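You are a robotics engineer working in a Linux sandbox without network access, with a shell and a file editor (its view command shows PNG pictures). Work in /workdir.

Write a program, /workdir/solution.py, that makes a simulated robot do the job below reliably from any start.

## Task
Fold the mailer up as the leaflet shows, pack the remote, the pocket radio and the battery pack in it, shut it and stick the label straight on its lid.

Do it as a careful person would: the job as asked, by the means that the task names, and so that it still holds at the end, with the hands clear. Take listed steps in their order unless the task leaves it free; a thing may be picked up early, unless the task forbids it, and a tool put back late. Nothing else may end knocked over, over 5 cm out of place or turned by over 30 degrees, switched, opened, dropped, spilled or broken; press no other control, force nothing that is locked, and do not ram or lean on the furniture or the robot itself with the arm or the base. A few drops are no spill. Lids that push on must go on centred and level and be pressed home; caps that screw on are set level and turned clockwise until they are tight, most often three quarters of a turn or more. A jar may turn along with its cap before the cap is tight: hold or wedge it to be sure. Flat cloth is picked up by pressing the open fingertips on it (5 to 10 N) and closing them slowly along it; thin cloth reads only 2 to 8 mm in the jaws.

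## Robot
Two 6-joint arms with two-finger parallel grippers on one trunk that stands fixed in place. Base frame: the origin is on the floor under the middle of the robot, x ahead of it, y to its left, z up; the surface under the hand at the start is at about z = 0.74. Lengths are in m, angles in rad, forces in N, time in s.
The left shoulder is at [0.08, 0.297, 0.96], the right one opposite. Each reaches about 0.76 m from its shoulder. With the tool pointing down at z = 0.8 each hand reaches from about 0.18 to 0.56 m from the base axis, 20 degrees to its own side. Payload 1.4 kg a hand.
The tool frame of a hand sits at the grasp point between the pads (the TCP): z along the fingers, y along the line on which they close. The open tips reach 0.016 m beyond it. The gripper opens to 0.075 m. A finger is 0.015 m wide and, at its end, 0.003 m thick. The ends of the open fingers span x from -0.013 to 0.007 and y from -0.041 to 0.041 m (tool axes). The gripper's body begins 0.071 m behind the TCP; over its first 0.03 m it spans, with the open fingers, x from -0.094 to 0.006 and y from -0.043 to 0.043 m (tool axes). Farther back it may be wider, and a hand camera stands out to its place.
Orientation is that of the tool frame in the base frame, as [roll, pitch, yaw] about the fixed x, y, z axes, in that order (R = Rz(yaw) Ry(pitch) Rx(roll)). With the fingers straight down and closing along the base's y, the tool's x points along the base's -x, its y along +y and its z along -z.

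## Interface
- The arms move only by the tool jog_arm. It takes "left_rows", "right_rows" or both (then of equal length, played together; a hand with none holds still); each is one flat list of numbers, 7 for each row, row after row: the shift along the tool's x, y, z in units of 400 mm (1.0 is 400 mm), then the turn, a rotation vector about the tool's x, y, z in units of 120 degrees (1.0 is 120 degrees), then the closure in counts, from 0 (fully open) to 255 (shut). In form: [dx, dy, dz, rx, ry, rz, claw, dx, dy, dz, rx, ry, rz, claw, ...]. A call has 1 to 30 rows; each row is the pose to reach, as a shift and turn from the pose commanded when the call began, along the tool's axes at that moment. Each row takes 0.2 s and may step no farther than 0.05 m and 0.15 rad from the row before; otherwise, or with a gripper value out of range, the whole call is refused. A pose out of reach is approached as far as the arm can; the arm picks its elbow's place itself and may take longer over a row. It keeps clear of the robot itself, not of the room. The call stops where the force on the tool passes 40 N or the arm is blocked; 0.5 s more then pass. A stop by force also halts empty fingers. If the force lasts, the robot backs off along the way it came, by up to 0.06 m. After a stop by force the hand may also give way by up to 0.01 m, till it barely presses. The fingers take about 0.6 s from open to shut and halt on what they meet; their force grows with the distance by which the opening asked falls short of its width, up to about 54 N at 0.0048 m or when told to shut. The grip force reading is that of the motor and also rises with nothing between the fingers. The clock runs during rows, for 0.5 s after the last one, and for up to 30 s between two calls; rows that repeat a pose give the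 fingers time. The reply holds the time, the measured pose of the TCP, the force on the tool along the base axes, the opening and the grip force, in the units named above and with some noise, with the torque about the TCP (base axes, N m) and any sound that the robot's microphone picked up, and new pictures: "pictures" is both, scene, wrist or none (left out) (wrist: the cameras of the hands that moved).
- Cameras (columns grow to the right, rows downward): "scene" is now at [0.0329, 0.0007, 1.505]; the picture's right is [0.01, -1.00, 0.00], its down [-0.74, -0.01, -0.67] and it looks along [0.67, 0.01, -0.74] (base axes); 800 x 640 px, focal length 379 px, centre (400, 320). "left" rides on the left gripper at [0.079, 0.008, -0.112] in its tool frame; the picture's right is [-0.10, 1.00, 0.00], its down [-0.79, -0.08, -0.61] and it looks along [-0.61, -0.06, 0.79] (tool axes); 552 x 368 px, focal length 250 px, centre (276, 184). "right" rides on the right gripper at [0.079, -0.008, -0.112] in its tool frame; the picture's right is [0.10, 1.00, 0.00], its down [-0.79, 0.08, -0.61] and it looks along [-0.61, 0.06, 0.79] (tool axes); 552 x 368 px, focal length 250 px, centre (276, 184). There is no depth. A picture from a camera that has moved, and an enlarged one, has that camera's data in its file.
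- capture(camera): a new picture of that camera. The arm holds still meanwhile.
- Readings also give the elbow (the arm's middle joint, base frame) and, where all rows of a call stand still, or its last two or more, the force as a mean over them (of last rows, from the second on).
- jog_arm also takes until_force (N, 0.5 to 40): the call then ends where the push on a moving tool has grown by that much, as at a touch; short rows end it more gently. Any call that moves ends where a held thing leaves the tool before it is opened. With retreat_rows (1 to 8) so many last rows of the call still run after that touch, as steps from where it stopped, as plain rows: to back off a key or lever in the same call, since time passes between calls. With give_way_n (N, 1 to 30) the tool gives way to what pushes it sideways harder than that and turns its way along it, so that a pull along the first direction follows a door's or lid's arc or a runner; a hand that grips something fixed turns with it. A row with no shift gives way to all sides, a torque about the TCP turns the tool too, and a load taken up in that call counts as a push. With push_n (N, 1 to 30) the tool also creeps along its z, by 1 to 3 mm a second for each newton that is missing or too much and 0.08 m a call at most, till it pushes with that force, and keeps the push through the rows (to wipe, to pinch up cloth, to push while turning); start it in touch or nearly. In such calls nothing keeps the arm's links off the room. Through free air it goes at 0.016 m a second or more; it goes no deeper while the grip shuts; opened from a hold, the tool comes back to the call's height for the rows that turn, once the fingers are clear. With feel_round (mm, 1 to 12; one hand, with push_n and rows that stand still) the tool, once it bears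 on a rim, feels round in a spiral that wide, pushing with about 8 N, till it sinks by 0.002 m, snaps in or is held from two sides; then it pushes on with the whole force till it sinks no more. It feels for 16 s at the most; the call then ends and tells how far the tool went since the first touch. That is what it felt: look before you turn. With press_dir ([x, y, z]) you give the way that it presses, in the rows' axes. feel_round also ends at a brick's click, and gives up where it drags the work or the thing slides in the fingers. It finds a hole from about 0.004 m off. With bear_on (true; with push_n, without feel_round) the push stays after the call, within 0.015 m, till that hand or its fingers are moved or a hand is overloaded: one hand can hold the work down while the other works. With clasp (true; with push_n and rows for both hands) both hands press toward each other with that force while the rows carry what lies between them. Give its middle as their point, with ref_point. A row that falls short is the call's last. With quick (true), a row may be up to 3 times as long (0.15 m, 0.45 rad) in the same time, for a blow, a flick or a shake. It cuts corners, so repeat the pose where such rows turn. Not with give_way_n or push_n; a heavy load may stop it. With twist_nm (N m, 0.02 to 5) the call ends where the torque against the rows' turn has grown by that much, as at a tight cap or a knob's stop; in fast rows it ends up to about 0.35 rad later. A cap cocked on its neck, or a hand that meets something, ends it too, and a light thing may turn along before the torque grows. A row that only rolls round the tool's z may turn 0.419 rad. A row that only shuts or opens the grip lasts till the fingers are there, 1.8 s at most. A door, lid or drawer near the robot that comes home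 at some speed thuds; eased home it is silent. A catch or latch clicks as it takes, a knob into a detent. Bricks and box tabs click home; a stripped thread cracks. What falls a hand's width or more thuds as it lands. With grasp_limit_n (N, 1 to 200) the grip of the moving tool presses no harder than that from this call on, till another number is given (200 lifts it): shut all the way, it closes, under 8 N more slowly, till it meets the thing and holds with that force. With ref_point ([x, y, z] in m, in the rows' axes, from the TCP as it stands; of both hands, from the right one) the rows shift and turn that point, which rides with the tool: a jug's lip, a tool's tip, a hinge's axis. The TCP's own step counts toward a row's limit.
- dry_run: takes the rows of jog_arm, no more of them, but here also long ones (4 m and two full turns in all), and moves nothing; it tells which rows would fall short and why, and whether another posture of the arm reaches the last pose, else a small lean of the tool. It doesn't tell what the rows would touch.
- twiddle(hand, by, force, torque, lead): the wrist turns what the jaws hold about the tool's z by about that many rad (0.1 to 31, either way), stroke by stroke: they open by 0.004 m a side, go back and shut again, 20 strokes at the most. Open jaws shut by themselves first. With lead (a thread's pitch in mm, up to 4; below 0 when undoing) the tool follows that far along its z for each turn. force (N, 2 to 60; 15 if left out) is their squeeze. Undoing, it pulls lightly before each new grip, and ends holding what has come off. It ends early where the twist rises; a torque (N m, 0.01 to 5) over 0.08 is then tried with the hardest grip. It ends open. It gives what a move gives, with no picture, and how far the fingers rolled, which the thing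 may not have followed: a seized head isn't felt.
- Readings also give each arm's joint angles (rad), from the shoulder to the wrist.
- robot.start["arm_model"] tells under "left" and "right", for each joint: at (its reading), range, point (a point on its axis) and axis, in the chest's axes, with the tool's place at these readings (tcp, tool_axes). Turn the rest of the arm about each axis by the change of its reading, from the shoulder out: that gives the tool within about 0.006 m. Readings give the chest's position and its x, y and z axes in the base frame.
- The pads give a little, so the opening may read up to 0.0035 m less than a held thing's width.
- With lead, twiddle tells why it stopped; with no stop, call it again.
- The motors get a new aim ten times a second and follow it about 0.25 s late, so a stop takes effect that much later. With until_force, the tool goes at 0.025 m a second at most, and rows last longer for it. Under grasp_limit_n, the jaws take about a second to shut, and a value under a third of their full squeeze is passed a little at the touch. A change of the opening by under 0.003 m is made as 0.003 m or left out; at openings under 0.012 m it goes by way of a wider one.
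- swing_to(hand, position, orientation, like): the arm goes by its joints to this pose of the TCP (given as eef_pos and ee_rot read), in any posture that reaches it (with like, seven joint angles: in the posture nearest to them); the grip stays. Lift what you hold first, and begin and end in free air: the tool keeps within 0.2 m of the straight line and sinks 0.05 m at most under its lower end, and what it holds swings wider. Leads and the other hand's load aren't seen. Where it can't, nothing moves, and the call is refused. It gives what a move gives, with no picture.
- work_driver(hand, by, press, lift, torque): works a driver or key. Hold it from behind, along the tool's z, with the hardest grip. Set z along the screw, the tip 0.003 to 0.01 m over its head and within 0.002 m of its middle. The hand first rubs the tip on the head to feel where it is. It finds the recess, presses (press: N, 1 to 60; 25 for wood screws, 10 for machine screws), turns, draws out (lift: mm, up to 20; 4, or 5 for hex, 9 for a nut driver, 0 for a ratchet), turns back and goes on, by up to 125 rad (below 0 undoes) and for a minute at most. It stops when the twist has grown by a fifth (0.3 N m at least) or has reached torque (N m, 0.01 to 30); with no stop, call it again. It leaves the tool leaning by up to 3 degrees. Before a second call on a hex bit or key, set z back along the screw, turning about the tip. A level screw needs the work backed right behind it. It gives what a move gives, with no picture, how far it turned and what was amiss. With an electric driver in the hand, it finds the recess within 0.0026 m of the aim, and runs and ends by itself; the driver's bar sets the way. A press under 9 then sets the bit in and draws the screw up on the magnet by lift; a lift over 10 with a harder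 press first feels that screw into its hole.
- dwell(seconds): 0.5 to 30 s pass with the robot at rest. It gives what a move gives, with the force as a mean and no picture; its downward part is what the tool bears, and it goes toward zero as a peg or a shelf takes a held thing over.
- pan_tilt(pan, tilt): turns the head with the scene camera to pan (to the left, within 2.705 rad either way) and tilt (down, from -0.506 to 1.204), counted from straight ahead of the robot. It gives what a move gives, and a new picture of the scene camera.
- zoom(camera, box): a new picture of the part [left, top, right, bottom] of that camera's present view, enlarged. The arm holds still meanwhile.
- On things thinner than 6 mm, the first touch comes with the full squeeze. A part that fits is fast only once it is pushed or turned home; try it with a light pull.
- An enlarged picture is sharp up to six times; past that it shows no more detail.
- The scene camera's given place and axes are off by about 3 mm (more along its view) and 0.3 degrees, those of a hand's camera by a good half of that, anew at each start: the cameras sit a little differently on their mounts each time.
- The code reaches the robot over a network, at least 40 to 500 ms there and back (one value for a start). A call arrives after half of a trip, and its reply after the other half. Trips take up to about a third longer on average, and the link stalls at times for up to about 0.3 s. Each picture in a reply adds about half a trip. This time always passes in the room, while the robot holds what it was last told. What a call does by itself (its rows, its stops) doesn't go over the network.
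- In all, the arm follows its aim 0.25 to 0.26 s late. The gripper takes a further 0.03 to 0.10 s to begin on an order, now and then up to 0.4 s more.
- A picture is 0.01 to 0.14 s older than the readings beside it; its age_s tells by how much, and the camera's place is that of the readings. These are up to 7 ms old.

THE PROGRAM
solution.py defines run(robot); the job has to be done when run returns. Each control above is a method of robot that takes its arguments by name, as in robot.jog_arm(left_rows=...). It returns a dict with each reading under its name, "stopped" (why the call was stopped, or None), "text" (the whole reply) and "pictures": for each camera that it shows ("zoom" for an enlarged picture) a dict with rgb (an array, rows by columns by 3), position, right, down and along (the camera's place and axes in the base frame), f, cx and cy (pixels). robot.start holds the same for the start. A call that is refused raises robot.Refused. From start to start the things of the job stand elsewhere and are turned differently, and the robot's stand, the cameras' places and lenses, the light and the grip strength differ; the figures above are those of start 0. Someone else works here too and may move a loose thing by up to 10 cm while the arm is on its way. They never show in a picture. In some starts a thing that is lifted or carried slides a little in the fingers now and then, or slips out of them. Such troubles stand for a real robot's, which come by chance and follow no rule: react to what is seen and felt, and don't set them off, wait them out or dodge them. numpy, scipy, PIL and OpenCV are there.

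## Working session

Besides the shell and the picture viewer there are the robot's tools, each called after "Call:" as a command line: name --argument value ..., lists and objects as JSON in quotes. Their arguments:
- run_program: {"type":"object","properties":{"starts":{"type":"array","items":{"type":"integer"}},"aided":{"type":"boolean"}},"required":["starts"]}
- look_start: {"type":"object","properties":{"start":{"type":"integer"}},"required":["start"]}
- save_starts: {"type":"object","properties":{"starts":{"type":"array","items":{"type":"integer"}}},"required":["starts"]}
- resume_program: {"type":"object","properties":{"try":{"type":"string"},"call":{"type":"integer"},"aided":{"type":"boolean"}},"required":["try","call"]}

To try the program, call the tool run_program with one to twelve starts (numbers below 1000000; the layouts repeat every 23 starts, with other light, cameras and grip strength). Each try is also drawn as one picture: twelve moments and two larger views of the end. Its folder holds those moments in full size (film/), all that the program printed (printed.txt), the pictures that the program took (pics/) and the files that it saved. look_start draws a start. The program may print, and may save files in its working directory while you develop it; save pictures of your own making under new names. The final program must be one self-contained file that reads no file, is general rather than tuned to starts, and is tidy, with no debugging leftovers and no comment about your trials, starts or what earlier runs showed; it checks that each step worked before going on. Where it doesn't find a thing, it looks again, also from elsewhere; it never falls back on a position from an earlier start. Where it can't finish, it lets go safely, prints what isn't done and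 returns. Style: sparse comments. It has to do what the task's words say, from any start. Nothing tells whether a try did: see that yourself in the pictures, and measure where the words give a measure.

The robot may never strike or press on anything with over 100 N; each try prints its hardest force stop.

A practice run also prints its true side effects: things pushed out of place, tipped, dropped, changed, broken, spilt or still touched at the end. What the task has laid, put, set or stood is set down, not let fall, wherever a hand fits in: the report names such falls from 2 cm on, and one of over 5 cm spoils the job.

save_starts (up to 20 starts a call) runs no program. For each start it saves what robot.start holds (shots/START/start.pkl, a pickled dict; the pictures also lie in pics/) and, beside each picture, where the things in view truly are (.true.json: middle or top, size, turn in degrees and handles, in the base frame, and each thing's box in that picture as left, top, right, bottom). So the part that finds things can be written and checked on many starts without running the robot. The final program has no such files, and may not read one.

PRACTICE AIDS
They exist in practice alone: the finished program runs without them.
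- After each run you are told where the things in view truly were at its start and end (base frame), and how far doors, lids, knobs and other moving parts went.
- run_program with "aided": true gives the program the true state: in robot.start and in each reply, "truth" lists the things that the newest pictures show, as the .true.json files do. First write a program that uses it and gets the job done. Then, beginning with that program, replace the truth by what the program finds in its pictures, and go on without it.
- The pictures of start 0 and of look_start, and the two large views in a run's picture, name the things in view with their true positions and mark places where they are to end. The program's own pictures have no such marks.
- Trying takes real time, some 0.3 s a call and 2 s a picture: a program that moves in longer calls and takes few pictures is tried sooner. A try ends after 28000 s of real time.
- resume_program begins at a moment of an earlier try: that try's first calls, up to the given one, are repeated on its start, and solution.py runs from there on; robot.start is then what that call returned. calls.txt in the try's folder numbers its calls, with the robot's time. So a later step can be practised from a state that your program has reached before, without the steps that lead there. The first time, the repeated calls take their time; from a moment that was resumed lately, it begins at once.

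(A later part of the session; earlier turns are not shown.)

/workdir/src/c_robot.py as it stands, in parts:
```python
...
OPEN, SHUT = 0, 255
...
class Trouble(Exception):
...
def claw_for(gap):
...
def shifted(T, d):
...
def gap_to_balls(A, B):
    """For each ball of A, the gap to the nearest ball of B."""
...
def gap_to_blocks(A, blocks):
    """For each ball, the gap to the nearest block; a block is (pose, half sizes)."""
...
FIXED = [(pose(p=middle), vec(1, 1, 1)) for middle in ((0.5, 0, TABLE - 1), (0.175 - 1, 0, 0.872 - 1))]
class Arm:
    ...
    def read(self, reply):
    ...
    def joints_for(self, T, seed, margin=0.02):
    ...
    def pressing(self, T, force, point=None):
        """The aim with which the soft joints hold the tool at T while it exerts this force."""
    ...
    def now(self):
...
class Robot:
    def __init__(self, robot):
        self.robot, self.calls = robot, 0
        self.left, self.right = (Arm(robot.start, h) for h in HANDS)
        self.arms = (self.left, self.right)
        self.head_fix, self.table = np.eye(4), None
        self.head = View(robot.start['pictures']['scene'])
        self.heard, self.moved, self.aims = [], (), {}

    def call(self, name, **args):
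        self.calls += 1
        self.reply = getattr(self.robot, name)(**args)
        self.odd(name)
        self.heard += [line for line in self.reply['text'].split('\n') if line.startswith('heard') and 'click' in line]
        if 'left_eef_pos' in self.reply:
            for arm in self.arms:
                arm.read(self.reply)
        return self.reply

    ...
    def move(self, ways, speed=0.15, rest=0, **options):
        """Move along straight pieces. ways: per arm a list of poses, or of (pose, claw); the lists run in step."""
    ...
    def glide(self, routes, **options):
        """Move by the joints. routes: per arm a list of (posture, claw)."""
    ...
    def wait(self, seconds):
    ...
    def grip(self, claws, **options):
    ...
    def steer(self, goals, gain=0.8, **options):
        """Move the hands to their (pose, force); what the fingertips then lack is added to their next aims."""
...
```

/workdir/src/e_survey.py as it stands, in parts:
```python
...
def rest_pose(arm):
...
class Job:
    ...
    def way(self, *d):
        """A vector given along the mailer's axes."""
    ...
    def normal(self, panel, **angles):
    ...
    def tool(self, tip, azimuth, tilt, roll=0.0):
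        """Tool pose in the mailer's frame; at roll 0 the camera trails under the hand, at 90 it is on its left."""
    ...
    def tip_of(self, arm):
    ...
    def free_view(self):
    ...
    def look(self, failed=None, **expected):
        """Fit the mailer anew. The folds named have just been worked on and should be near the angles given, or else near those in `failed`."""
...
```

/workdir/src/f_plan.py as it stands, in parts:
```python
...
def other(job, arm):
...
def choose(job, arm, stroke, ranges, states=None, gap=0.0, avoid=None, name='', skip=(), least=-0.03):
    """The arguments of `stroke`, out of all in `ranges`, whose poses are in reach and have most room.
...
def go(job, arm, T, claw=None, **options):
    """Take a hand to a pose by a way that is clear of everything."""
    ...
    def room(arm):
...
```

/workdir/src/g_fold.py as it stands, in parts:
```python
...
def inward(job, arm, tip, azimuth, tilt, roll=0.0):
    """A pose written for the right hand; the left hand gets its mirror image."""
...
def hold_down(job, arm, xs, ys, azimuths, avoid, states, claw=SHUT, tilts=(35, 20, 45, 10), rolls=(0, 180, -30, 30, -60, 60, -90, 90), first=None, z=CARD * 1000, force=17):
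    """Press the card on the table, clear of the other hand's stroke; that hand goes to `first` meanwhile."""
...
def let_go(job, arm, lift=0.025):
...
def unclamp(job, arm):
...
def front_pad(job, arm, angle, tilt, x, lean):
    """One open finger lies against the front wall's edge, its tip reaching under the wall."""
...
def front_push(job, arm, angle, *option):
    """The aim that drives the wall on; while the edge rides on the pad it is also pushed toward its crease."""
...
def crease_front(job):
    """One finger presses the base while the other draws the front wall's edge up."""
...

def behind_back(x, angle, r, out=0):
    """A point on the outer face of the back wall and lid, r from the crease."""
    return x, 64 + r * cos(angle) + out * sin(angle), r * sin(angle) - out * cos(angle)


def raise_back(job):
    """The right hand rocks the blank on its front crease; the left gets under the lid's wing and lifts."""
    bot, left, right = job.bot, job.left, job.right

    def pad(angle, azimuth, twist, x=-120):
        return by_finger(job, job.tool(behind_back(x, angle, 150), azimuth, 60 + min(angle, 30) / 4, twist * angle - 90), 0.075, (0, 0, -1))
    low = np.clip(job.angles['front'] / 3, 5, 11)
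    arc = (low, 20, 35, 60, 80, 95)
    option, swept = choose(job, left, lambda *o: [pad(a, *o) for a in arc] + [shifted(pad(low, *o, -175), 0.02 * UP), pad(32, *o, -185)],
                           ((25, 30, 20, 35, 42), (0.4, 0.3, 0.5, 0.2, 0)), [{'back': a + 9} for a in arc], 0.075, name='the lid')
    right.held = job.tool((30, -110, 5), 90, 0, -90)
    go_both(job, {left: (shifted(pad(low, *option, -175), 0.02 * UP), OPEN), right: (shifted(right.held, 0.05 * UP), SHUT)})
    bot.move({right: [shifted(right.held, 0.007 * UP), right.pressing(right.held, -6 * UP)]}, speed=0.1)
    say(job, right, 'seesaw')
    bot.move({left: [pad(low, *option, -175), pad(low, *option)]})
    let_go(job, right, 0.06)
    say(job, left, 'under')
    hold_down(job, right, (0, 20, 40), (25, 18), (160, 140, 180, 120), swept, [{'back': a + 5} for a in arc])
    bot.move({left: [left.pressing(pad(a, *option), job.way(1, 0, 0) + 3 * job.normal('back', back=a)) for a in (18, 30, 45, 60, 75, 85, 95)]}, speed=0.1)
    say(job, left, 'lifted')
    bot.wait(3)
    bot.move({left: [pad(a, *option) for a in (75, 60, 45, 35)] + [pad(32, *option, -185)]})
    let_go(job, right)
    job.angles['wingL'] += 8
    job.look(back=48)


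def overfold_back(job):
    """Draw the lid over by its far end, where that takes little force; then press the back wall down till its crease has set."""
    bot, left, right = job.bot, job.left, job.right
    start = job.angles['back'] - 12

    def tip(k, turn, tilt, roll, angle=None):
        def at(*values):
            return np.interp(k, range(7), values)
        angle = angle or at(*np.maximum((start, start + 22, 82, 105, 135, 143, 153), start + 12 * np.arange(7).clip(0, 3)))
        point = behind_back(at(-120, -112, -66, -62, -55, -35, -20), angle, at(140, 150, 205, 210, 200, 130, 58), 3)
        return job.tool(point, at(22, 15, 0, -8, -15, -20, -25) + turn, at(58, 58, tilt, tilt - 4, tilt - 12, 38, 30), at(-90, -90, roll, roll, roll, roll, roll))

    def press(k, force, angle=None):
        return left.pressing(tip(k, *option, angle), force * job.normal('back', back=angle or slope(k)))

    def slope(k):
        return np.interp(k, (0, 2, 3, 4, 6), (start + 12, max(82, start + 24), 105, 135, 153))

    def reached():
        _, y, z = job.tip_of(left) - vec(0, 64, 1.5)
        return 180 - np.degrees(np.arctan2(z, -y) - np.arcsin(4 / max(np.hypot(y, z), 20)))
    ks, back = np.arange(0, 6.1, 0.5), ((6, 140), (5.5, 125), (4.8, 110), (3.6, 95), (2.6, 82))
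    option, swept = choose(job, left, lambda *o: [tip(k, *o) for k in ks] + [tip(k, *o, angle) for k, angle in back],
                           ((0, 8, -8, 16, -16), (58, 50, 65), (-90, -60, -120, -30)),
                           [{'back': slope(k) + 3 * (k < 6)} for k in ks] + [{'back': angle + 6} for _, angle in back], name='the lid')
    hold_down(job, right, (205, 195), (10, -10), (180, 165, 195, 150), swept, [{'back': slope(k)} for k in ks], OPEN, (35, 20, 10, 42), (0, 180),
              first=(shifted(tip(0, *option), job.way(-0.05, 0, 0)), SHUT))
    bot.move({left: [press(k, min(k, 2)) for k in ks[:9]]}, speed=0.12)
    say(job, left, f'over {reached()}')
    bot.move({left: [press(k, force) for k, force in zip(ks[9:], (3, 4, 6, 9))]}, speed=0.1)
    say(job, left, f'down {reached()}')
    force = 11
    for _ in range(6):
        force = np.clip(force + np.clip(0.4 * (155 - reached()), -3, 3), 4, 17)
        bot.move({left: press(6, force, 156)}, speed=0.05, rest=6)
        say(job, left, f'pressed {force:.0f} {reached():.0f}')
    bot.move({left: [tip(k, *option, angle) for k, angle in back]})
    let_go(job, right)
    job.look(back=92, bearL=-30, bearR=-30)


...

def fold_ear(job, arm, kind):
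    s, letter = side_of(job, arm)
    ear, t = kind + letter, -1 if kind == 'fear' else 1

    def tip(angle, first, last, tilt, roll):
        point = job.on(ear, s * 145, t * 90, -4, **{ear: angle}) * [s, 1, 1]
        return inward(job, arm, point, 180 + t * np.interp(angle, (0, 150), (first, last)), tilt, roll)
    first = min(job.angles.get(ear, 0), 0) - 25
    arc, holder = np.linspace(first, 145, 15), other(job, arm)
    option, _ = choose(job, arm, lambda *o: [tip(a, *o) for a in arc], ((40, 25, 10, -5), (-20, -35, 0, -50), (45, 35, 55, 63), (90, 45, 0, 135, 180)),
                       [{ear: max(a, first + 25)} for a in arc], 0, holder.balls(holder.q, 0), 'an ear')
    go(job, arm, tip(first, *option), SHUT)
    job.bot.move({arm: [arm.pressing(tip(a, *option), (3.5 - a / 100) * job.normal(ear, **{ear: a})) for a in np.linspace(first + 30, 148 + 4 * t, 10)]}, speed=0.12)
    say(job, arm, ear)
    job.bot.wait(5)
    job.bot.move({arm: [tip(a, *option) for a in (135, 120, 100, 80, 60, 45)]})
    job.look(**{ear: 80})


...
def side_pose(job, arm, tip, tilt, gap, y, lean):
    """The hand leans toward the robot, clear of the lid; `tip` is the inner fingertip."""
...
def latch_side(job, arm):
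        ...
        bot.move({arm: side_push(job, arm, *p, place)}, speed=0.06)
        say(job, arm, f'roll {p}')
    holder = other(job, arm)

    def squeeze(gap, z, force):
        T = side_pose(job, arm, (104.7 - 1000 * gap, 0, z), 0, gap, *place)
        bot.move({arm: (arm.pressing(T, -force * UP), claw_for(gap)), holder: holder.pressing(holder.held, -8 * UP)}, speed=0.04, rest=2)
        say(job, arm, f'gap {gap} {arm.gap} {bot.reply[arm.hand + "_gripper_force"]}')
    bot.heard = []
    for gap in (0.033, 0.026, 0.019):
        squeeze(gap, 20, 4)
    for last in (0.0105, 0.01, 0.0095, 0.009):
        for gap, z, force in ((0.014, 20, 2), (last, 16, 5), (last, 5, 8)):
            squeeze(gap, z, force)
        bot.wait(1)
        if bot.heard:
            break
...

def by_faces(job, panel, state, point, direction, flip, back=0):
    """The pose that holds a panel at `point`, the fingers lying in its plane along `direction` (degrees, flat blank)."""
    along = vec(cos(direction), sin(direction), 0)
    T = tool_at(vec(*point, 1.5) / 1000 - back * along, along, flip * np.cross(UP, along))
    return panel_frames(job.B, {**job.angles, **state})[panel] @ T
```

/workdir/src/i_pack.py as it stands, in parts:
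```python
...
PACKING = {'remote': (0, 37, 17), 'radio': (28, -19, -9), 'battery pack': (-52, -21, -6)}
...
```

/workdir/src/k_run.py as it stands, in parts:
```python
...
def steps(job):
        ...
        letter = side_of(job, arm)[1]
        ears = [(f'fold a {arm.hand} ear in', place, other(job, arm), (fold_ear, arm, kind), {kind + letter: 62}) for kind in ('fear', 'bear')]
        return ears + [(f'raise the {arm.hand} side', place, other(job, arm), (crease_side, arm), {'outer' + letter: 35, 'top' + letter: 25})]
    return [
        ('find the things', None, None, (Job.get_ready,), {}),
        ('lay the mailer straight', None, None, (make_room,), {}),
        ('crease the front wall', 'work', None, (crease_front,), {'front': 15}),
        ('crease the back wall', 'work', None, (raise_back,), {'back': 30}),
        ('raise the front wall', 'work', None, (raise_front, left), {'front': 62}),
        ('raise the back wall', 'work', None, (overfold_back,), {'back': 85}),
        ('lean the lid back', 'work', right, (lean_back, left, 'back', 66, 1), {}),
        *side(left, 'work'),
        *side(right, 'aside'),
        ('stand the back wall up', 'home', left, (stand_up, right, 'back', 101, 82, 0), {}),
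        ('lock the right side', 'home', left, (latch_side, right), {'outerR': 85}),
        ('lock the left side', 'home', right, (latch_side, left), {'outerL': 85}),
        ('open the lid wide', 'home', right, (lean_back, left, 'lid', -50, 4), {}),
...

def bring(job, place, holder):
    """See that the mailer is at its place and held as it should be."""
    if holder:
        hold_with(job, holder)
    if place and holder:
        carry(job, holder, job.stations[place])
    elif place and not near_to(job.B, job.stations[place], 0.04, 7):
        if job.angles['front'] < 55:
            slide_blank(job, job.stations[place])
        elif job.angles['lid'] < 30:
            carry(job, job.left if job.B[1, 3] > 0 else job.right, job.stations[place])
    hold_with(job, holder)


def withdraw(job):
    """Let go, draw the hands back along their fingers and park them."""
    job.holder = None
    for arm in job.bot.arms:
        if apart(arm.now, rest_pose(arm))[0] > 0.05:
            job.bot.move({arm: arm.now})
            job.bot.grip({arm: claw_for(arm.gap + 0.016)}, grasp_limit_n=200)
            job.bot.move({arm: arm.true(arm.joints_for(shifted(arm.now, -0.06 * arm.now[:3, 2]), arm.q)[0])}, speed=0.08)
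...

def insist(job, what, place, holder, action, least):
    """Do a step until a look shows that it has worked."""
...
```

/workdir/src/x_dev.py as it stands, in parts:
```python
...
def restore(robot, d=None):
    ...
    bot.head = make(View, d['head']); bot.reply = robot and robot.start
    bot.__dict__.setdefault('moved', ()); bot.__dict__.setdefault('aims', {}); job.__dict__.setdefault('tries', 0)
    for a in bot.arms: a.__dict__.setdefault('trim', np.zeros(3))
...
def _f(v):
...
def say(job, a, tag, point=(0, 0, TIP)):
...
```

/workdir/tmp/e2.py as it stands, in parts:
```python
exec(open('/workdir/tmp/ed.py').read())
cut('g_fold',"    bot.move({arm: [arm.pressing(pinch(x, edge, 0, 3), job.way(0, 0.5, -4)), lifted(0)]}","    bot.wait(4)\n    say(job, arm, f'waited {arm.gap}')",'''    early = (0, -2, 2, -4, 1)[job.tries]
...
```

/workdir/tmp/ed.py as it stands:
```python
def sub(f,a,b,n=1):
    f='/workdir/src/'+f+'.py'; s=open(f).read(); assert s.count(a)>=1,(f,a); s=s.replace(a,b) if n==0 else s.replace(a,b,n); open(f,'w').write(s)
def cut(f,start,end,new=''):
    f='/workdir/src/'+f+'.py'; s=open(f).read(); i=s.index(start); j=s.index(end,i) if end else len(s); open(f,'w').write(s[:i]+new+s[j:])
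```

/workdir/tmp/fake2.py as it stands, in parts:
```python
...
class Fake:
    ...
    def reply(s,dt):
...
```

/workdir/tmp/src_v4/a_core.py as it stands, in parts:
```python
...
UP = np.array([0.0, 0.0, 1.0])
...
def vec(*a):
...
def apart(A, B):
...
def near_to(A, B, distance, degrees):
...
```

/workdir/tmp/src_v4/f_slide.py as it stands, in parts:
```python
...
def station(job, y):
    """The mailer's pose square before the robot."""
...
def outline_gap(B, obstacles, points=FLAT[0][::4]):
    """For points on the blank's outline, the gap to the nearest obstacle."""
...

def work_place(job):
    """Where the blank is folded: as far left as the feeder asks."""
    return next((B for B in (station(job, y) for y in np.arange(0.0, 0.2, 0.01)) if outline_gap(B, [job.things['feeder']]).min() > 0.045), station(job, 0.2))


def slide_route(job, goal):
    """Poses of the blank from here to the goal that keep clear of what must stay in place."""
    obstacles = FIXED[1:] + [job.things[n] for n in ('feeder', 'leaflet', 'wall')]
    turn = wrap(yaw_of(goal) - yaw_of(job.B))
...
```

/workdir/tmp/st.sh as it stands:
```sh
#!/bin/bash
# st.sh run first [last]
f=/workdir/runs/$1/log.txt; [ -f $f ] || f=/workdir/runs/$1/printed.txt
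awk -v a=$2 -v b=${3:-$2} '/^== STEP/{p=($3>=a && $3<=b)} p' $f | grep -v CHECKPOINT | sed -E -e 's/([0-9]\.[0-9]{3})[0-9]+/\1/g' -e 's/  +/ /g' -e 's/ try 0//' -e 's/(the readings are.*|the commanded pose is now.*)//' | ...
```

```bash
cd /workdir; cat > tmp/e3.py <<'E'
exec(open('/workdir/tmp/ed.py').read())
cut('g_fold','def overfold_back','def fold_ear','''def overfold_back(job):
    """Draw the lid over by its far end, where that takes little force; slide down to the back wall and press that till its crease has set."""
    bot, left, right = job.bot, job.left, job.right
    start = job.angles['back'] - 12
    slopes = np.maximum((start, start + 22, 82, 105, 135, 128, 128), start + 12 * np.arange(7).clip(0, 3))

    def at(k, *values):
        return np.interp(k, range(7), values)

    def radius(k):
        return at(k, 140, 150, 205, 210, 200, 130, 56)

    def tip(k, turn, tilt, roll, angle=None):
        point = behind_back(at(k, -120, -112, -66, -62, -55, -40, -25), angle or at(k, *slopes), radius(k), 3)
        return job.tool(point, at(k, 22, 15, 0, -8, -15, -20, -25) + turn, at(k, 58, 58, tilt, tilt - 4, tilt - 12, 38, 30), at(k, -90, -90, *[roll] * 5))

    def press(k, force, angle=None, drag=0.0):
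        slope = angle or at(k, *slopes)
        return tip(k, *option, angle), force * (job.normal('back', back=slope) + drag * job.normal('back', back=slope + 90))

    def reached():
        _, y, z = job.tip_of(left) - vec(0, 64, 1.5)
        return np.hypot(y, z), 180 - np.degrees(np.arctan2(z, -y) - np.arcsin(4 / max(np.hypot(y, z), 20)))
    ks, after = np.arange(0, 6.1, 0.5), ((6, 153), (6, 140), (5.5, 125), (4.8, 110), (3.6, 95), (2.6, 82))
    states = [{'back': max(start + 12, at(k, *slopes) + 3)} for k in ks] + [{'back': min(angle + 6, 153)} for _, angle in after]
    option, swept = choose(job, left, lambda *o: [tip(k, *o) for k in ks] + [tip(k, *o, angle) for k, angle in after],
                           ((0, 8, -8, 16, -16), (58, 50, 65), (-90, -60, -120, -30)), states, name='the lid')
    hold_down(job, right, (205, 195), (10, -10), (180, 165, 195, 150), swept, states[:-5], OPEN, (35, 20, 10, 42), (0, 180),
              first=(shifted(tip(0, *option), job.way(-0.05, 0, 0)), SHUT))
    bot.move({left: [left.pressing(*press(k, min(k, 2))) for k in ks[:9]]}, speed=0.12)
    say(job, left, f'over {reached()}')
    for k in (4.4, 4.85, 5.2, 5.5, 5.7, 5.9, 6, 6, 6, 6):
        bot.steer({left: press(k, 450 / radius(k), drag=0.6)}, speed=0.08)
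        say(job, left, f'slide {radius(k):.0f} {_f(reached())} trim {_f(left.trim * 1e3)}')
        if k == 6 and reached()[0] < 61:
            break
    for angle in (140, 150, 156, 156, 156, 156):
        bot.steer({left: press(6, 9, angle)}, 0.6, speed=0.05, rest=5 * (angle > 150))
        say(job, left, f'pressed {_f(reached())} trim {_f(left.trim * 1e3)}')
    bot.move({left: [tip(k, *option, angle) for k, angle in after[1:]]})
    let_go(job, right)
    job.look(back=92, bearL=-30, bearR=-30, lid=0, front=job.angles['front'])
    if job.angles['front'] < 38:
        raise_front(job, left, 1)


def raise_front(job, arm, passes):
    """One open finger gets under the creased front wall and pushes it over."""
    bot, holder = job.bot, other(job, arm)
    need_front_crease(job)
    for last, ys, gap in ((86, (-8, 0), 0.075), (140, (25, 32), 0.045))[:passes]:
        arc = np.linspace(job.angles['front'] - 6, last, 6)
        states = [{'front': a + 3} for a in arc]
        option, swept = choose(job, arm, lambda *o: [front_pad(job, arm, a, *o) for a in arc], ((20, 15, 10, 25), (35, 20, 50), (20, 12)), states, 0.075, name='the front wall')
        hold_down(job, holder, (30, 50, 70), ys, (180,), swept, states, claw_for(gap), (35, 28, 42, 20), (0, 180),
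                  first=(shifted(front_pad(job, arm, arc[0], *option), job.way(0, -0.015, 0.003)), OPEN))
        bot.move({arm: front_pad(job, arm, arc[0], *option), holder: holder.pressing(holder.held, job.way(0, -3, -17))})
        bot.move({arm: [front_push(job, arm, a, *option) for a in np.linspace(arc[0], last, 11)[1:]]}, speed=0.1)
        say(job, arm, f'front {last}')
        bot.wait(4)
        bot.move({arm: [front_pad(job, arm, a, *option) for a in np.linspace(last - 10, 0.55 * last - 18, 5)]})
        let_go(job, holder)
        job.look(front=0.55 * last)


''')
sub('g_fold','def behind_back(','''def need_front_crease(job):
    if job.angles['front'] < 12:
        crease_front(job)
    if job.angles['front'] < 9:
        raise Trouble('the front wall lies flat')


def behind_back(''')
sub('g_fold',"    low = np.clip(job.angles['front'] / 3, 5, 11)","    need_front_crease(job)\n    low = np.clip(job.angles['front'] / 3, 5, 11)")
sub('k_run',"(raise_front, left)","(raise_front, left, 2)")
cut('f_slide','def work_place','def slide_route','''def work_place(job):
    """Where the blank is folded: as far left as the feeder asks, and short of the leaflet."""
    B = next((B for B in (station(job, y) for y in np.arange(0.0, 0.2, 0.01)) if outline_gap(B, [job.things['feeder']]).min() > 0.045), station(job, 0.2))
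    nearer = np.clip(0.03 - outline_gap(B, [job.things['leaflet']]).min(), 0, min(0.02, B[0, 3] - job.low[0] - 0.145))
    return shifted(B, vec(-nearer, 0, 0))


''')
sub('k_run',"""    elif place and not near_to(job.B, job.stations[place], 0.04, 7):""","""    elif place and not near_to(job.B, job.stations[place], 0.015 if meets_leaflet(job) else 0.04, 7):""")
sub('k_run',"def bring(",'''def meets_leaflet(job):
    return job.angles['back'] < 15 and outline_gap(job.B, [job.things['leaflet']]).min() < 0.003


def bring(''')
E
python3 tmp/e3.py; for s in 0 3 6 10; do echo "#### $s"; tmp/st.sh 052_start$s 14 15 | grep -v "roll\|choose" | head -40; done
```

```text
#### 0
== STEP 14 lock the right side
252 carried l [-13 -66 6] aim [-48 -101 -22] F [1 1 18] (392 46 -88) front=89
253 LOOK37 share 0.92 at [392 48 -88] moved [2 -2 2] err [0 2 -0] topL:34/17 innerL:15/30 | 
261 gap 0.033 0.033 0.8 r [91 -36 20] aim [96 -45 9] F [1 1 6] (392 46 -88) innerR=62
262 gap 0.026 0.025 9.9 r [96 -35 20] aim [99 -45 9] F [-3 2 5] (392 46 -88) innerR=70
 ! 263 jog_arm ['stopped in row 3 (right hand): the held thing left the tool; 
265 gap 0.019 0.018 0.1 r [99 -33 18] aim [103 -45 9] F [-1 1 4] (393 46 -88) innerR=100 topR=73
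266 gap 0.014 0.014 6.6 r [99 -32 19] aim [101 -40 15] F [-2 2 0] (393 46 -88) 
267 gap 0.010 0.011 8.6 r [102 -32 18] aim [109 -48 3] F [-1 1 8] (393 46 -88) innerR=109 topR=69
268 gap 0.010 0.010 6.1 r [101 -31 15] aim [115 -56 -15] F [2 -2 16] (393 46 -88) 
270 gap 0.014 0.013 0.1 r [100 -32 17] aim [101 -40 15] F [-1 1 -1] (393 46 -88) 
271 gap 0.01 0.010 8.0 r [101 -31 16] aim [109 -48 3] F [-1 3 8] (393 46 -88) 
272 gap 0.01 0.010 5.6 r [102 -30 14] aim [115 -56 -15] F [0 -2 14] (393 46 -88) 
274 gap 0.014 0.013 0.0 r [101 -31 17] aim [101 -40 15] F [1 -0 -2] (393 46 -88) 
275 gap 0.009 0.010 7.7 r [101 -31 17] aim [109 -48 3] F [-3 5 5] (393 46 -88) 
276 gap 0.009 0.010 6.3 r [102 -31 15] aim [115 -56 -15] F [1 -1 16] (393 46 -88) 
278 gap 0.014 0.013 0.1 r [101 -31 16] aim [101 -40 15] F [1 1 -2] (393 46 -88) 
 ! 279 jog_arm ['stopped in row 4 (right hand): the held thing left the tool; 
 ! 280 jog_arm ['stopped in row 2 (right hand): the held thing left the tool; 
 ! 281 jog_arm ['stopped in row 1 (right hand): the held thing left the tool; 
 ! 282 jog_arm ['stopped in row 1 (right hand): the held thing left the tool; 
 ! 283 jog_arm ['stopped in row 1 (right hand): the held thing left the tool; 
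 ! 284 jog_arm ['stopped in row 1 (right hand): the held thing left the tool; 
 ! 285 jog_arm ['stopped in row 2 (right hand): the held thing left the tool; 
293 gap 0.009 0.009 3.8 r [103 -27 15] aim [110 -48 3] F [-0 3 4] (397 45 -88) topR=72
294 gap 0.009 0.009 4.2 r [103 -27 13] aim [115 -56 -15] F [2 2 12] (397 45 -88) front=86 innerR=104 topR=76
298 LOOK38 share 0.90 unclear at [397 47 -88] moved [5 -2 0] err [0 2 -0] back:83/nan outerR:90/90 topR:85/76 innerR:95/103 | 
300 LOOK39 try 1 share 0.92 at [397 47 -88] moved [5 -1 0] err [0 2 -0] back:84/84 topL:34/17 outerR:89/90 topR:85/76 innerR:95/103 | 
== STEP 15 lock the left side
305 LOOK40 share 0.92 at [396 48 -88] moved [-1 0 0] err [0 2 0] topL:33/17 innerL:16/30 | wingL=0
308 clamped 0.002 r [20 -67 9] aim [20 -64 10] F [4 -6 1] (394 46 -88) front=90
310 LOOK41 share 0.91 at [394 48 -88] moved [-2 1 0] err [0 2 0] topR:85/76 innerR:95/103 | 
318 gap 0.033 0.033 0.1 l [-89 -35 22] aim [-94 -47 11] F [-1 0 6] (394 47 -88) innerL=63 topL=90
319 gap 0.026 0.026 0.2 l [-94 -34 20] aim [-98 -47 11] F [-1 1 3] (394 47 -88) innerL=80 topL=83
320 gap 0.019 0.02 16.3 l [-94 -34 21] aim [-101 -47 11] F [-1 1 2] (394 47 -88) innerL=86 outerL=90
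 ! 321 jog_arm ['stopped in row 2 (left hand): the held thing left the tool; 
323 gap 0.014 0.014 0.1 l [-99 -33 20] aim [-101 -41 16] F [-1 0 2] (395 47 -87) innerL=104 topL=75
324 gap 0.010 0.011 0.7 l [-98 -32 17] aim [-107 -50 5] F [1 2 4] (395 47 -87) 
325 gap 0.010 0.011 0.3 l [-98 -27 8] aim [-111 -59 -11] F [-1 3 8] (395 47 -87) 
327 gap 0.014 0.014 0.1 l [-101 -32 19] aim [-101 -41 16] F [1 2 -1] (395 47 -87) 
#### 3
== STEP 14 lock the right side
215 gap 0.033 0.033 1.3 r [90 -34 17] aim [96 -35 9] F [-0 -1 4] (387 48 -91) innerR=58
216 gap 0.026 0.026 0.8 r [93 -32 17] aim [99 -35 9] F [1 -1 2] (387 48 -91) innerR=83 topR=80
217 gap 0.019 0.018 12.2 r [96 -32 18] aim [102 -35 9] F [1 -2 3] (387 48 -91) innerR=95 topR=75
 ! 218 jog_arm ['stopped in row 3 (right hand): the held thing left the tool; 
220 gap 0.014 0.014 0.0 r [100 -31 15] aim [101 -30 15] F [-0 -0 1] (389 48 -91) innerR=107 topR=70
221 gap 0.010 0.010 0.1 r [101 -29 12] aim [108 -38 3] F [0 2 4] (389 48 -91) innerR=103 topR=77
 ! 222 jog_arm ['heard: click, click']
222 gap 0.010 0.010 0.4 r [100 -27 5] aim [114 -46 -15] F [-0 0 10] (389 48 -91) innerR=97 topR=82
226 LOOK32 share 0.91 unclear at [388 48 -91] moved [3 -1 0] err [-1 0 0] back:87/nan outerR:90/90 topR:85/82 innerR:95/97 | 
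228 LOOK33 try 1 share 0.91 at [388 49 -91] moved [3 -0 0] err [-1 1 0] back:86/87 topL:33/22 outerR:89/90 topR:85/82 innerR:95/97 | 
== STEP 15 lock the left side
233 LOOK34 share 0.93 at [386 47 -91] moved [-2 -2 -0] err [-1 1 -0] topL:32/22 innerL:4/13 | wingL=-2
237 clamped 0.002 r [20 -64 9] aim [20 -64 10] F [1 -1 0] (389 47 -91) 
239 LOOK35 share 0.91 at [388 47 -91] moved [2 0 0] err [-1 0 0] | 
247 gap 0.033 0.031 0.9 l [-89 -35 21] aim [-94 -46 11] F [-1 0 7] (389 47 -91) innerL=56
 ! 248 jog_arm ['stopped in row 3 (left hand): the held thing left the tool; 
250 gap 0.026 0.026 0.4 l [-93 -33 19] aim [-97 -46 11] F [-1 -0 6] (389 47 -91) innerL=72 topL=90
 ! 251 jog_arm ['stopped in row 3 (left hand): the held thing left the tool; 
253 gap 0.019 0.017 11.0 l [-96 -33 19] aim [-100 -46 11] F [-1 0 4] (389 47 -91) innerL=93 topL=76
 ! 254 jog_arm ['stopped in row 3 (left hand): the held thing left the tool; 
256 gap 0.014 0.013 0.0 l [-100 -32 20] aim [-100 -41 16] F [-3 2 1] (390 48 -91) innerL=99 topL=80
 ! 257 jog_arm ['heard: click, click']
257 gap 0.010 0.010 0.6 l [-101 -31 17] aim [-106 -49 6] F [1 1 5] (390 48 -91) 
258 gap 0.010 0.010 0.8 l [-101 -26 8] aim [-110 -58 -11] F [-0 2 6] (390 48 -91) 
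262 LOOK36 share 0.91 at [389 49 -91] moved [1 2 0] err [-1 1 0] back:88/nan outerL:90/90 topL:85/81 innerL:95/99 | 
#### 6
== STEP 14 lock the right side
279 carried l [-15 -63 6] aim [-48 -100 -26] F [1 1 17] (430 47 -88) lid=19
280 LOOK39 share 0.92 at [427 49 -88] moved [3 -1 2] err [-3 2 -0] topL:39/27 innerL:14/25 | 
288 gap 0.033 0.032 1.0 r [89 -35 21] aim [95 -45 8] F [1 0 5] (430 48 -88) innerR=63 topR=91
289 gap 0.026 0.025 3.6 r [94 -34 20] aim [98 -45 8] F [-3 2 4] (430 48 -88) innerR=70 bearR=91 bearL=83
 ! 290 jog_arm ['stopped in row 3 (right hand): the held thing left the tool; 
292 gap 0.019 0.018 0.2 r [96 -33 20] aim [102 -45 8] F [2 0 4] (432 48 -88) innerR=95 topR=75
 ! 293 jog_arm ['stopped in row 3 (right hand): the held thing left the tool; 
295 gap 0.014 0.013 8.3 r [98 -33 20] aim [101 -40 14] F [4 -5 4] (433 47 -88) innerR=104 topR=70
 ! 296 jog_arm ['stopped in row 4 (right hand): the held thing left the tool; 
298 gap 0.010 0.010 1.5 r [100 -31 17] aim [107 -47 1] F [-0 1 6] (433 47 -88) innerR=109
299 gap 0.010 0.010 3.0 r [100 -28 11] aim [112 -55 -18] F [1 1 11] (433 47 -88) 
301 gap 0.014 0.013 0.5 r [99 -31 17] aim [101 -40 14] F [-0 2 -2] (433 47 -88) innerR=106
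 ! 302 jog_arm ['stopped in row 4 (right hand): the held thing left the tool; 
304 gap 0.01 0.009 5.3 r [101 -31 16] aim [108 -47 1] F [-1 4 5] (434 47 -88) innerR=110
305 gap 0.01 0.009 5.6 r [101 -31 15] aim [113 -55 -18] F [2 1 13] (434 47 -88) innerR=107 topR=73
307 gap 0.014 0.014 0.1 r [101 -31 17] aim [101 -40 14] F [0 3 -1] (434 47 -88) 
308 gap 0.009 0.009 2.0 r [101 -29 15] aim [108 -47 1] F [-2 5 2] (434 47 -88) innerR=104
309 gap 0.009 0.009 1.5 r [101 -27 9] aim [113 -55 -18] F [1 2 10] (434 47 -88) innerR=101 topR=79
311 gap 0.014 0.014 0.1 r [99 -31 17] aim [101 -40 14] F [0 2 -1] (433 47 -88) 
 ! 312 jog_arm ['stopped in row 5 (right hand): the held thing left the tool; 
 ! 313 jog_arm ['stopped in row 1 (right hand): the held thing left the tool; 
 ! 314 jog_arm ['stopped in row 2 (right hand): the held thing left the tool; 
318 gap 0.009 0.008 53.9 r [101 -28 14] aim [108 -47 1] F [0 2 4] (435 46 -89) 
319 gap 0.009 0.008 53.5 r [102 -29 14] aim [113 -55 -18] F [1 2 13] (435 46 -89) 
323 LOOK40 share 0.80 at [432 46 -89] moved [4 -2 -1] err [-3 0 0] back:83/nan outerR:95/90 topR:85/79 innerR:95/100 | 
== STEP 15 lock the left side
329 LOOK41 share 0.93 at [431 49 -88] moved [-1 3 1] err [-3 1 -1] topL:38/26 innerL:14/24 | wingL=-1
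332 clamped 0.002 r [17 -66 10] aim [20 -64 10] F [-1 2 0] (432 50 -87) 
334 LOOK42 share 0.91 at [429 51 -87] moved [-2 2 1] err [-3 1 0] | 
342 gap 0.033 0.031 1.5 l [-90 -35 19] aim [-95 -47 10] F [0 1 6] (432 50 -86) innerL=57 topL=98
 ! 343 jog_arm ['stopped in row 3 (left hand): the held thing left the tool; 
345 gap 0.026 0.026 0.1 l [-94 -34 18] aim [-98 -47 10] F [-1 1 4] (433 50 -86) innerL=72 topL=90
 ! 346 jog_arm ['stopped in row 3 (left hand): the held thing left the tool; 
348 gap 0.019 0.018 0.4 l [-97 -34 18] aim [-101 -47 10] F [-1 3 3] (433 51 -86) innerL=93 topL=77
349 gap 0.014 0.013 0.2 l [-100 -34 19] aim [-101 -41 15] F [1 1 -0] (433 51 -86) innerL=107 topL=70
350 gap 0.010 0.011 6.5 l [-101 -34 18] aim [-107 -50 4] F [-0 -0 8] (433 51 -86) 
351 gap 0.010 0.011 5.2 l [-100 -31 12] aim [-112 -60 -13] F [-0 -1 14] (433 51 -86) 
353 gap 0.014 0.013 0.1 l [-101 -33 18] aim [-101 -41 15] F [0 3 -0] (433 51 -86) 
354 gap 0.01 0.010 3.4 l [-101 -33 15] aim [-107 -50 4] F [0 1 5] (433 51 -86) 
#### 10
== STEP 14 lock the right side
214 gap 0.033 0.033 1.9 r [90 -34 22] aim [96 -44 10] F [3 -2 6] (392 51 -92) innerR=55 topR=98
215 gap 0.026 0.026 1.0 r [93 -34 21] aim [99 -45 10] F [0 -0 4] (392 51 -91) innerR=74 topR=88
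216 gap 0.019 0.019 6.9 r [95 -34 21] aim [103 -45 10] F [6 -4 4] (392 51 -91) innerR=87 topR=81
 ! 217 jog_arm ['stopped in row 2 (right hand): the held thing left the tool; 
 ! 218 jog_arm ['stopped in row 1 (right hand): the held thing left the tool; 
221 gap 0.014 0.013 0.0 r [99 -34 20] aim [101 -40 15] F [2 -1 3] (393 52 -92) innerR=100
222 gap 0.010 0.010 0.1 r [100 -31 15] aim [109 -47 3] F [0 2 6] (393 52 -92) 
 ! 223 jog_arm ['heard: click, click']
223 gap 0.010 0.010 0.4 r [99 -27 7] aim [115 -55 -14] F [1 2 8] (393 52 -92) 
227 LOOK34 share 0.89 unclear at [389 46 -92] moved [1 -1 -0] err [-4 -6 0] back:87/nan outerR:90/90 topR:85/80 innerR:95/99 | 
229 LOOK35 try 1 share 0.93 at [389 47 -92] moved [1 0 -0] err [-4 -5 0] back:87/88 topL:31/23 outerR:89/90 topR:85/80 innerR:95/99 | 
== STEP 15 lock the left side
234 LOOK36 share 0.91 at [385 47 -91] moved [-4 0 0] err [-4 -5 1] | 
237 clamped 0.002 r [20 -66 8] aim [20 -64 10] F [-0 -2 1] (388 52 -92) 
239 LOOK37 share 0.88 at [384 48 -91] moved [-1 0 0] err [-4 -4 -0] | 
 ! 247 jog_arm ['stopped in row 3 (left hand): the force on the tool passed its limit at 40 N (
lock the left side: a hand met something
256 LOOK38 share 0.83 at [392 18 -89] moved [7 -30 3] err [-4 -5 0] wingL:9/84 outerL:50/51 topL:29/23 | topL=23 outerL=51 fearL=88 wingL=84
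259 clamped 0.002 r [20 -66 7] aim [20 -64 10] F [1 -1 1] (395 23 -88) bearL=90
261 LOOK39 share 0.77 at [391 18 -88] moved [-0 1 1] err [-4 -5 -0] | 
263 carried r [26 -67 4] aim [62 -90 -34] F [1 1 18] (393 50 -91) 
264 LOOK40 share 0.77 at [389 46 -90] moved [-1 -4 -0] err [-4 -4 1] | 
272 gap 0.033 0.031 2.0 l [-89 -36 15] aim [-93 -33 12] F [-1 -2 4] (394 51 -91) innerL=58
273 gap 0.026 0.025 6.3 l [-92 -35 15] aim [-97 -33 12] F [-1 -1 5] (394 51 -91) innerL=70 topL=92
 ! 274 jog_arm ['stopped in row 3 (left hand): the held thing left the tool; 
276 gap 0.019 0.018 1.7 l [-96 -34 14] aim [-100 -33 12] F [-2 -4 3] (394 50 -91) innerL=94 topL=77
277 gap 0.014 0.014 0.0 l [-100 -34 15] aim [-100 -29 16] F [-0 1 -2] (394 50 -91) innerL=108 topL=70
 ! 278 jog_arm ['heard: click, click']
278 gap 0.010 0.010 0.6 l [-102 -36 9] aim [-105 -36 6] F [-1 -3 2] (394 50 -91) innerL=99 topL=80
279 gap 0.010 0.010 0.6 l [-102 -35 4] aim [-109 -42 -10] F [-2 -2 10] (394 50 -91) 
283 LOOK41 share 0.93 at [390 46 -91] moved [1 -0 -0] err [-4 -4 0] back:89/nan wingL:11/86 outerL:90/90 topL:85/82 innerL:95/98 | wingL=86
```

```bash
cd /workdir; cat > tmp/e4.py <<'E'
exec(open('/workdir/tmp/ed.py').read())
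sub('c_robot',"self.heard += [line for line in self.reply['text'].split('\\n') if line.startswith('heard') and 'click' in line]","self.clicks += sum(line.count('click') for line in self.reply['text'].split('\\n') if line.startswith('heard'))")
sub('c_robot',"self.heard, self.moved, self.aims = [], (), {}","self.clicks, self.moved, self.aims = 0, (), {}")
sub('x_dev',"bot.__dict__.setdefault('moved', ());","bot.__dict__.setdefault('moved', ()); bot.__dict__.setdefault('clicks', 0);")
cut('g_fold',"    bot.heard = []","def by_faces",'''    bot.clicks = 0
    for gap in (0.033, 0.026, 0.019):
        squeeze(gap, 20, 4)
    for _ in range(2):
        for gap, z, force in ((0.014, 20, 2), (0.0105, 16, 5), (0.0105, 5, 8)):
            squeeze(gap, z, force)
        bot.wait(1)
        if bot.clicks:
            break
    bot.move({arm: (side_pose(job, arm, (87, 0, 12), 0, 0.026, *place), claw_for(0.026))}, speed=0.05)
    bot.move({arm: side_pose(job, arm, (87, 0, 95), 0, 0.026, *place)})
    shut, sprung = ({n + letter: a for n, a in zip(('outer', 'top', 'inner'), angles)} for angles in ((90, 85, 95), (52, 35, 30)))
    job.look(failed=None if bot.clicks else sprung, back=90, **shut)
    if job.angles['outer' + letter] > 84:
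        shut.update({'fear' + letter: 90, 'bear' + letter: 90})
        job.angles.update(shut, front=90, back=90)
        job.locked.update(shut, ['front', 'back'] * bool(job.locked))
        for y in (10, -25):
            if bot.clicks < 2:
                press_wall_top(job, arm, y)


def press_wall_top(job, arm, y):
    """Shut fingertips press a side wall down, so that its tabs go home."""
    holder = other(job, arm)

    def top(tilt, roll, z=68):
        return inward(job, arm, (101, y, z), 180, tilt, roll)
    option, _ = choose(job, arm, lambda *o: [top(*o)], ((5, 15, 25), (0, 180, 45, 135, 90)), avoid=holder.balls(holder.q, 0), name='the top of a wall')
    go(job, arm, top(*option, 88), SHUT)
    job.bot.move({arm: [top(*option), arm.pressing(top(*option, 66), -16 * UP)]}, speed=0.06, rest=4)
    say(job, arm, 'top pressed')
    job.bot.move({arm: [top(*option), top(*option, 95)]})


''')
cut('k_run','def withdraw','def insist','''def draw_back(job, arm):
    """Open the fingers a little, and draw the hand back along them as far as it has room."""
    bot = job.bot
    bot.move({arm: arm.now})
    bot.grip({arm: claw_for(arm.gap + 0.016)}, grasp_limit_n=200)
    beside, way = other(job, arm), []
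    for length in np.arange(0.02, 0.125, 0.02):
        q = arm.joints_for(shifted(arm.now, length * (0.3 * UP - arm.now[:3, 2])), arm.q)[0]
        balls = arm.balls(q, arm.gap)
        near = FIXED[1:] + [block for name, block in job.things.items() if name not in PACKING]
        if way and min(gap_to_blocks(balls, near).min(), gap_to_balls(balls, beside.balls(beside.q, beside.gap)).min()) < 0.005:
            break
        way.append((q, arm.claw))
    bot.glide({arm: way})


def withdraw(job):
    """Take the working hand out while the other still holds, then let go; park both."""
    bot, holder = job.bot, job.holder
    if holder and holder.hand in bot.aims:
        bot.glide({holder: bot.aims[holder.hand]})
    job.holder, bot.aims = None, {}
    for arm in sorted(bot.arms, key=lambda a: (a is holder, a.hand not in bot.moved)):
        if apart(arm.now, rest_pose(arm))[0] > 0.05:
            if arm is holder and near_to(arm.now, arm.held, 0.015, 15):
                unclamp(job, arm)
            else:
                draw_back(job, arm)
    job.free_view()


''')
E
python3 tmp/e4.py; for s in 10 9 ; do echo "#### $s"; grep -h -B3 -A6 "a hand met something" runs/052_start$s/log.txt | cut -c1-170 | head -40; done; grep -h "out of the\|cannot reach\|no room\|no clear way\|did not arrive\|not found" runs/052_start*/log.txt | sort | uniq -c
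```

```text
#### 10
245 roll (90, 118, 42, 0, 0.052, 8) l [-129 -30 66] aim [-101 -56 36] F [-7 2 20] (392 47 -93) 
246 roll (90, 135, 42, 0, 0.042, 10) l [-128 -30 57] aim [-104 -62 24] F [-10 -4 24] (392 47 -93) topL=31 bearL=93
  ! 247 jog_arm ['stopped in row 3 (left hand): the force on the tool passed its limit at 40 N (the readings are from after the stop); the commanded pose is now the measu
lock the left side: a hand met something
256 LOOK38 try 0 share 0.83  at [392 18 -89] moved [7 -30 3] err [-4 -5 0] wingL:9/84 outerL:50/51 topL:29/23 | topL=23 outerL=51 fearL=88 wingL=84
259 clamped 0.0023 r [20 -66 7] aim [20 -64 10] F [1 -1 1] (395 23 -88) bearL=90
261 LOOK39 try 0 share 0.77  at [391 18 -88] moved [-0 1 1] err [-4 -5 -0]  | 
263 carried r [26 -67 4] aim [62 -90 -34] F [1 1 18] (393 50 -91) 
264 LOOK40 try 0 share 0.77  at [389 46 -90] moved [-1 -4 -0] err [-4 -4 1]  | 
  choose the side l [-25.0, 20.0] room 3 slack 0.66
#### 9
146 hold r [209 8 4] aim [229 -23 -39] F [-1 -5 18] (446 -13 -91) 
147 over 136.15498728810192 l [-69 -71 136] aim [-57 -83 137] F [-4 5 2] (443 -14 -91 t9) topR=4 bearR=-3 lid=12 wingR=-7
  ! 148 jog_arm ['stopped in row 3 (right hand): the force on the tool passed its limit at 40 N (the readings are from after the stop); the commanded pose is now the meas
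raise the back wall: a hand met something
157 LOOK23 try 0 share 0.08 unclear at [389 14 -84] moved [-56 21 8] err [59 49 -28] front:67/78 back:3/nan wingL:7/14 | topR=0
158 LOOK24 try 1 share 0.23 unclear at [354 -20 -63] moved [-91 -14 29] err [24 15 -7] front:63/78 back:10/nan | 
159 LOOK25 try 2 share 0.67  at [328 -30 -56] moved [-117 -24 35] err [-2 5 -0] back:62/nan | 
162 clamped 0.0022 r [23 -62 6] aim [20 -64 10] F [0 1 3] (331 -34 -57) front=90 back=61 lid=1
164 LOOK26 try 0 share 0.60  at [329 -29 -56] moved [2 1 -0] err [-2 5 1]  | 
165 LOOK27 try 1 share 0.51  at [330 -29 -56] moved [2 1 -0] err [-1 5 1]  | 
--
== STEP 11 fold a right ear in
  choose an ear r [-5.0, -35.0, 63.0, 90.0] room 3 slack 0.46
  ! 256 jog_arm ['stopped in row 6 (left hand): the force on the tool passed its limit at 40 N (the readings are from after the stop); the commanded pose is now the measu
fold a right ear in: a hand met something
265 LOOK45 try 0 share 0.91  at [427 69 -96] moved [-2 10 -6] err [-0 6 0] topL:27/20 bearR:16/nan | 
268 clamped 0.0022 l [-22 -64 9] aim [-20 -64 10] F [-0 -2 1] (430 65 -96) back=78
270 LOOK46 try 0 share 0.93  at [429 71 -96] moved [3 1 -0] err [-1 6 -0] topL:27/20 | 
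272 carried l [-23 -67 7] aim [-46 -92 -26] F [-2 -3 18] (428 56 -90) 
273 LOOK47 try 0 share 0.93  at [427 62 -90] moved [0 2 0] err [-1 6 0] topL:27/20 | 
  choose an ear r [-5.0, -35.0, 63.0, 90.0] room 5 slack 0.46
--
348 gap 0.014 0.037 57.5 r [93 -31 61] aim [102 -40 14] F [10 -9 23] (435 47 -91) wingR=-1
349 gap 0.0105 0.035 57.9 r [95 -31 57] aim [109 -48 1] F [11 -10 29] (436 48 -91) innerR=112
  ! 350 jog_arm ['stopped in row 4 (right hand): the force on the tool passed its limit at 42 N (the readings are from after the stop); the commanded pose is now the meas
lock the right side: a hand met something
359 LOOK54 try 0 share 0.93  at [433 63 -95] moved [-0 11 -3] err [-1 6 -0] topL:26/20 outerR:49/nan topR:43/25 | outerL=41 topR=25
362 clamped 0.0022 l [-17 -66 10] aim [-20 -64 10] F [0 -0 1] (433 57 -96) front=91 outerL=38 outerR=51 bearR=87 innerR=71
364 LOOK55 try 0 share 0.93  at [432 63 -96] moved [-1 0 -1] err [-1 5 0] topL:26/20 innerR:55/71 | 
366 carried l [-19 -68 8] aim [-48 -90 -27] F [-2 -3 18] (427 46 -90) 
367 LOOK56 try 0 share 0.93  at [426 52 -90] moved [-1 2 0] err [-1 6 0] topL:26/20 bearR:95/87 innerR:53/71 | 
  choose the side r [-35.0, 28.0] room 1 slack 0.81 arm:1@3/fin14
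--
378 gap 0.014 0.0343 48.2 r [85 -25 62] aim [101 -40 14] F [8 -10 25] (433 53 -88) outerR=87
379 gap 0.0105 0.0326 57.8 r [87 -25 57] aim [109 -49 1] F [8 -12 30] (433 53 -88) topR=-1 innerR=114
  ! 380 jog_arm ['stopped in row 3 (right hand): the force on the tool passed its limit at 46 N (the readings are from after the stop); the commanded pose is now the meas
lock the right side: a hand met something
389 LOOK57 try 0 share 0.90  at [431 66 -93] moved [5 14 -3] err [-1 6 1] topL:26/20 outerR:48/nan | 
392 clamped 0.0022 l [-19 -65 9] aim [-20 -64 10] F [0 -1 0] (433 60 -94) outerR=51 bearR=87 innerR=71
394 LOOK58 try 0 share 0.92  at [432 66 -94] moved [1 0 -1] err [-1 6 0] topL:26/20 bearR:94/87 innerR:50/71 | 
      1 fold a right ear in: the right hand did not arrive
      5 pack the remote: a pose is out of the left arm's reach (-1, 0.198)
      4 stick the label on: a pose is out of the right arm's reach (-1, 0.200)
      4 stick the label on: a pose is out of the right arm's reach (-1, 0.206)
```

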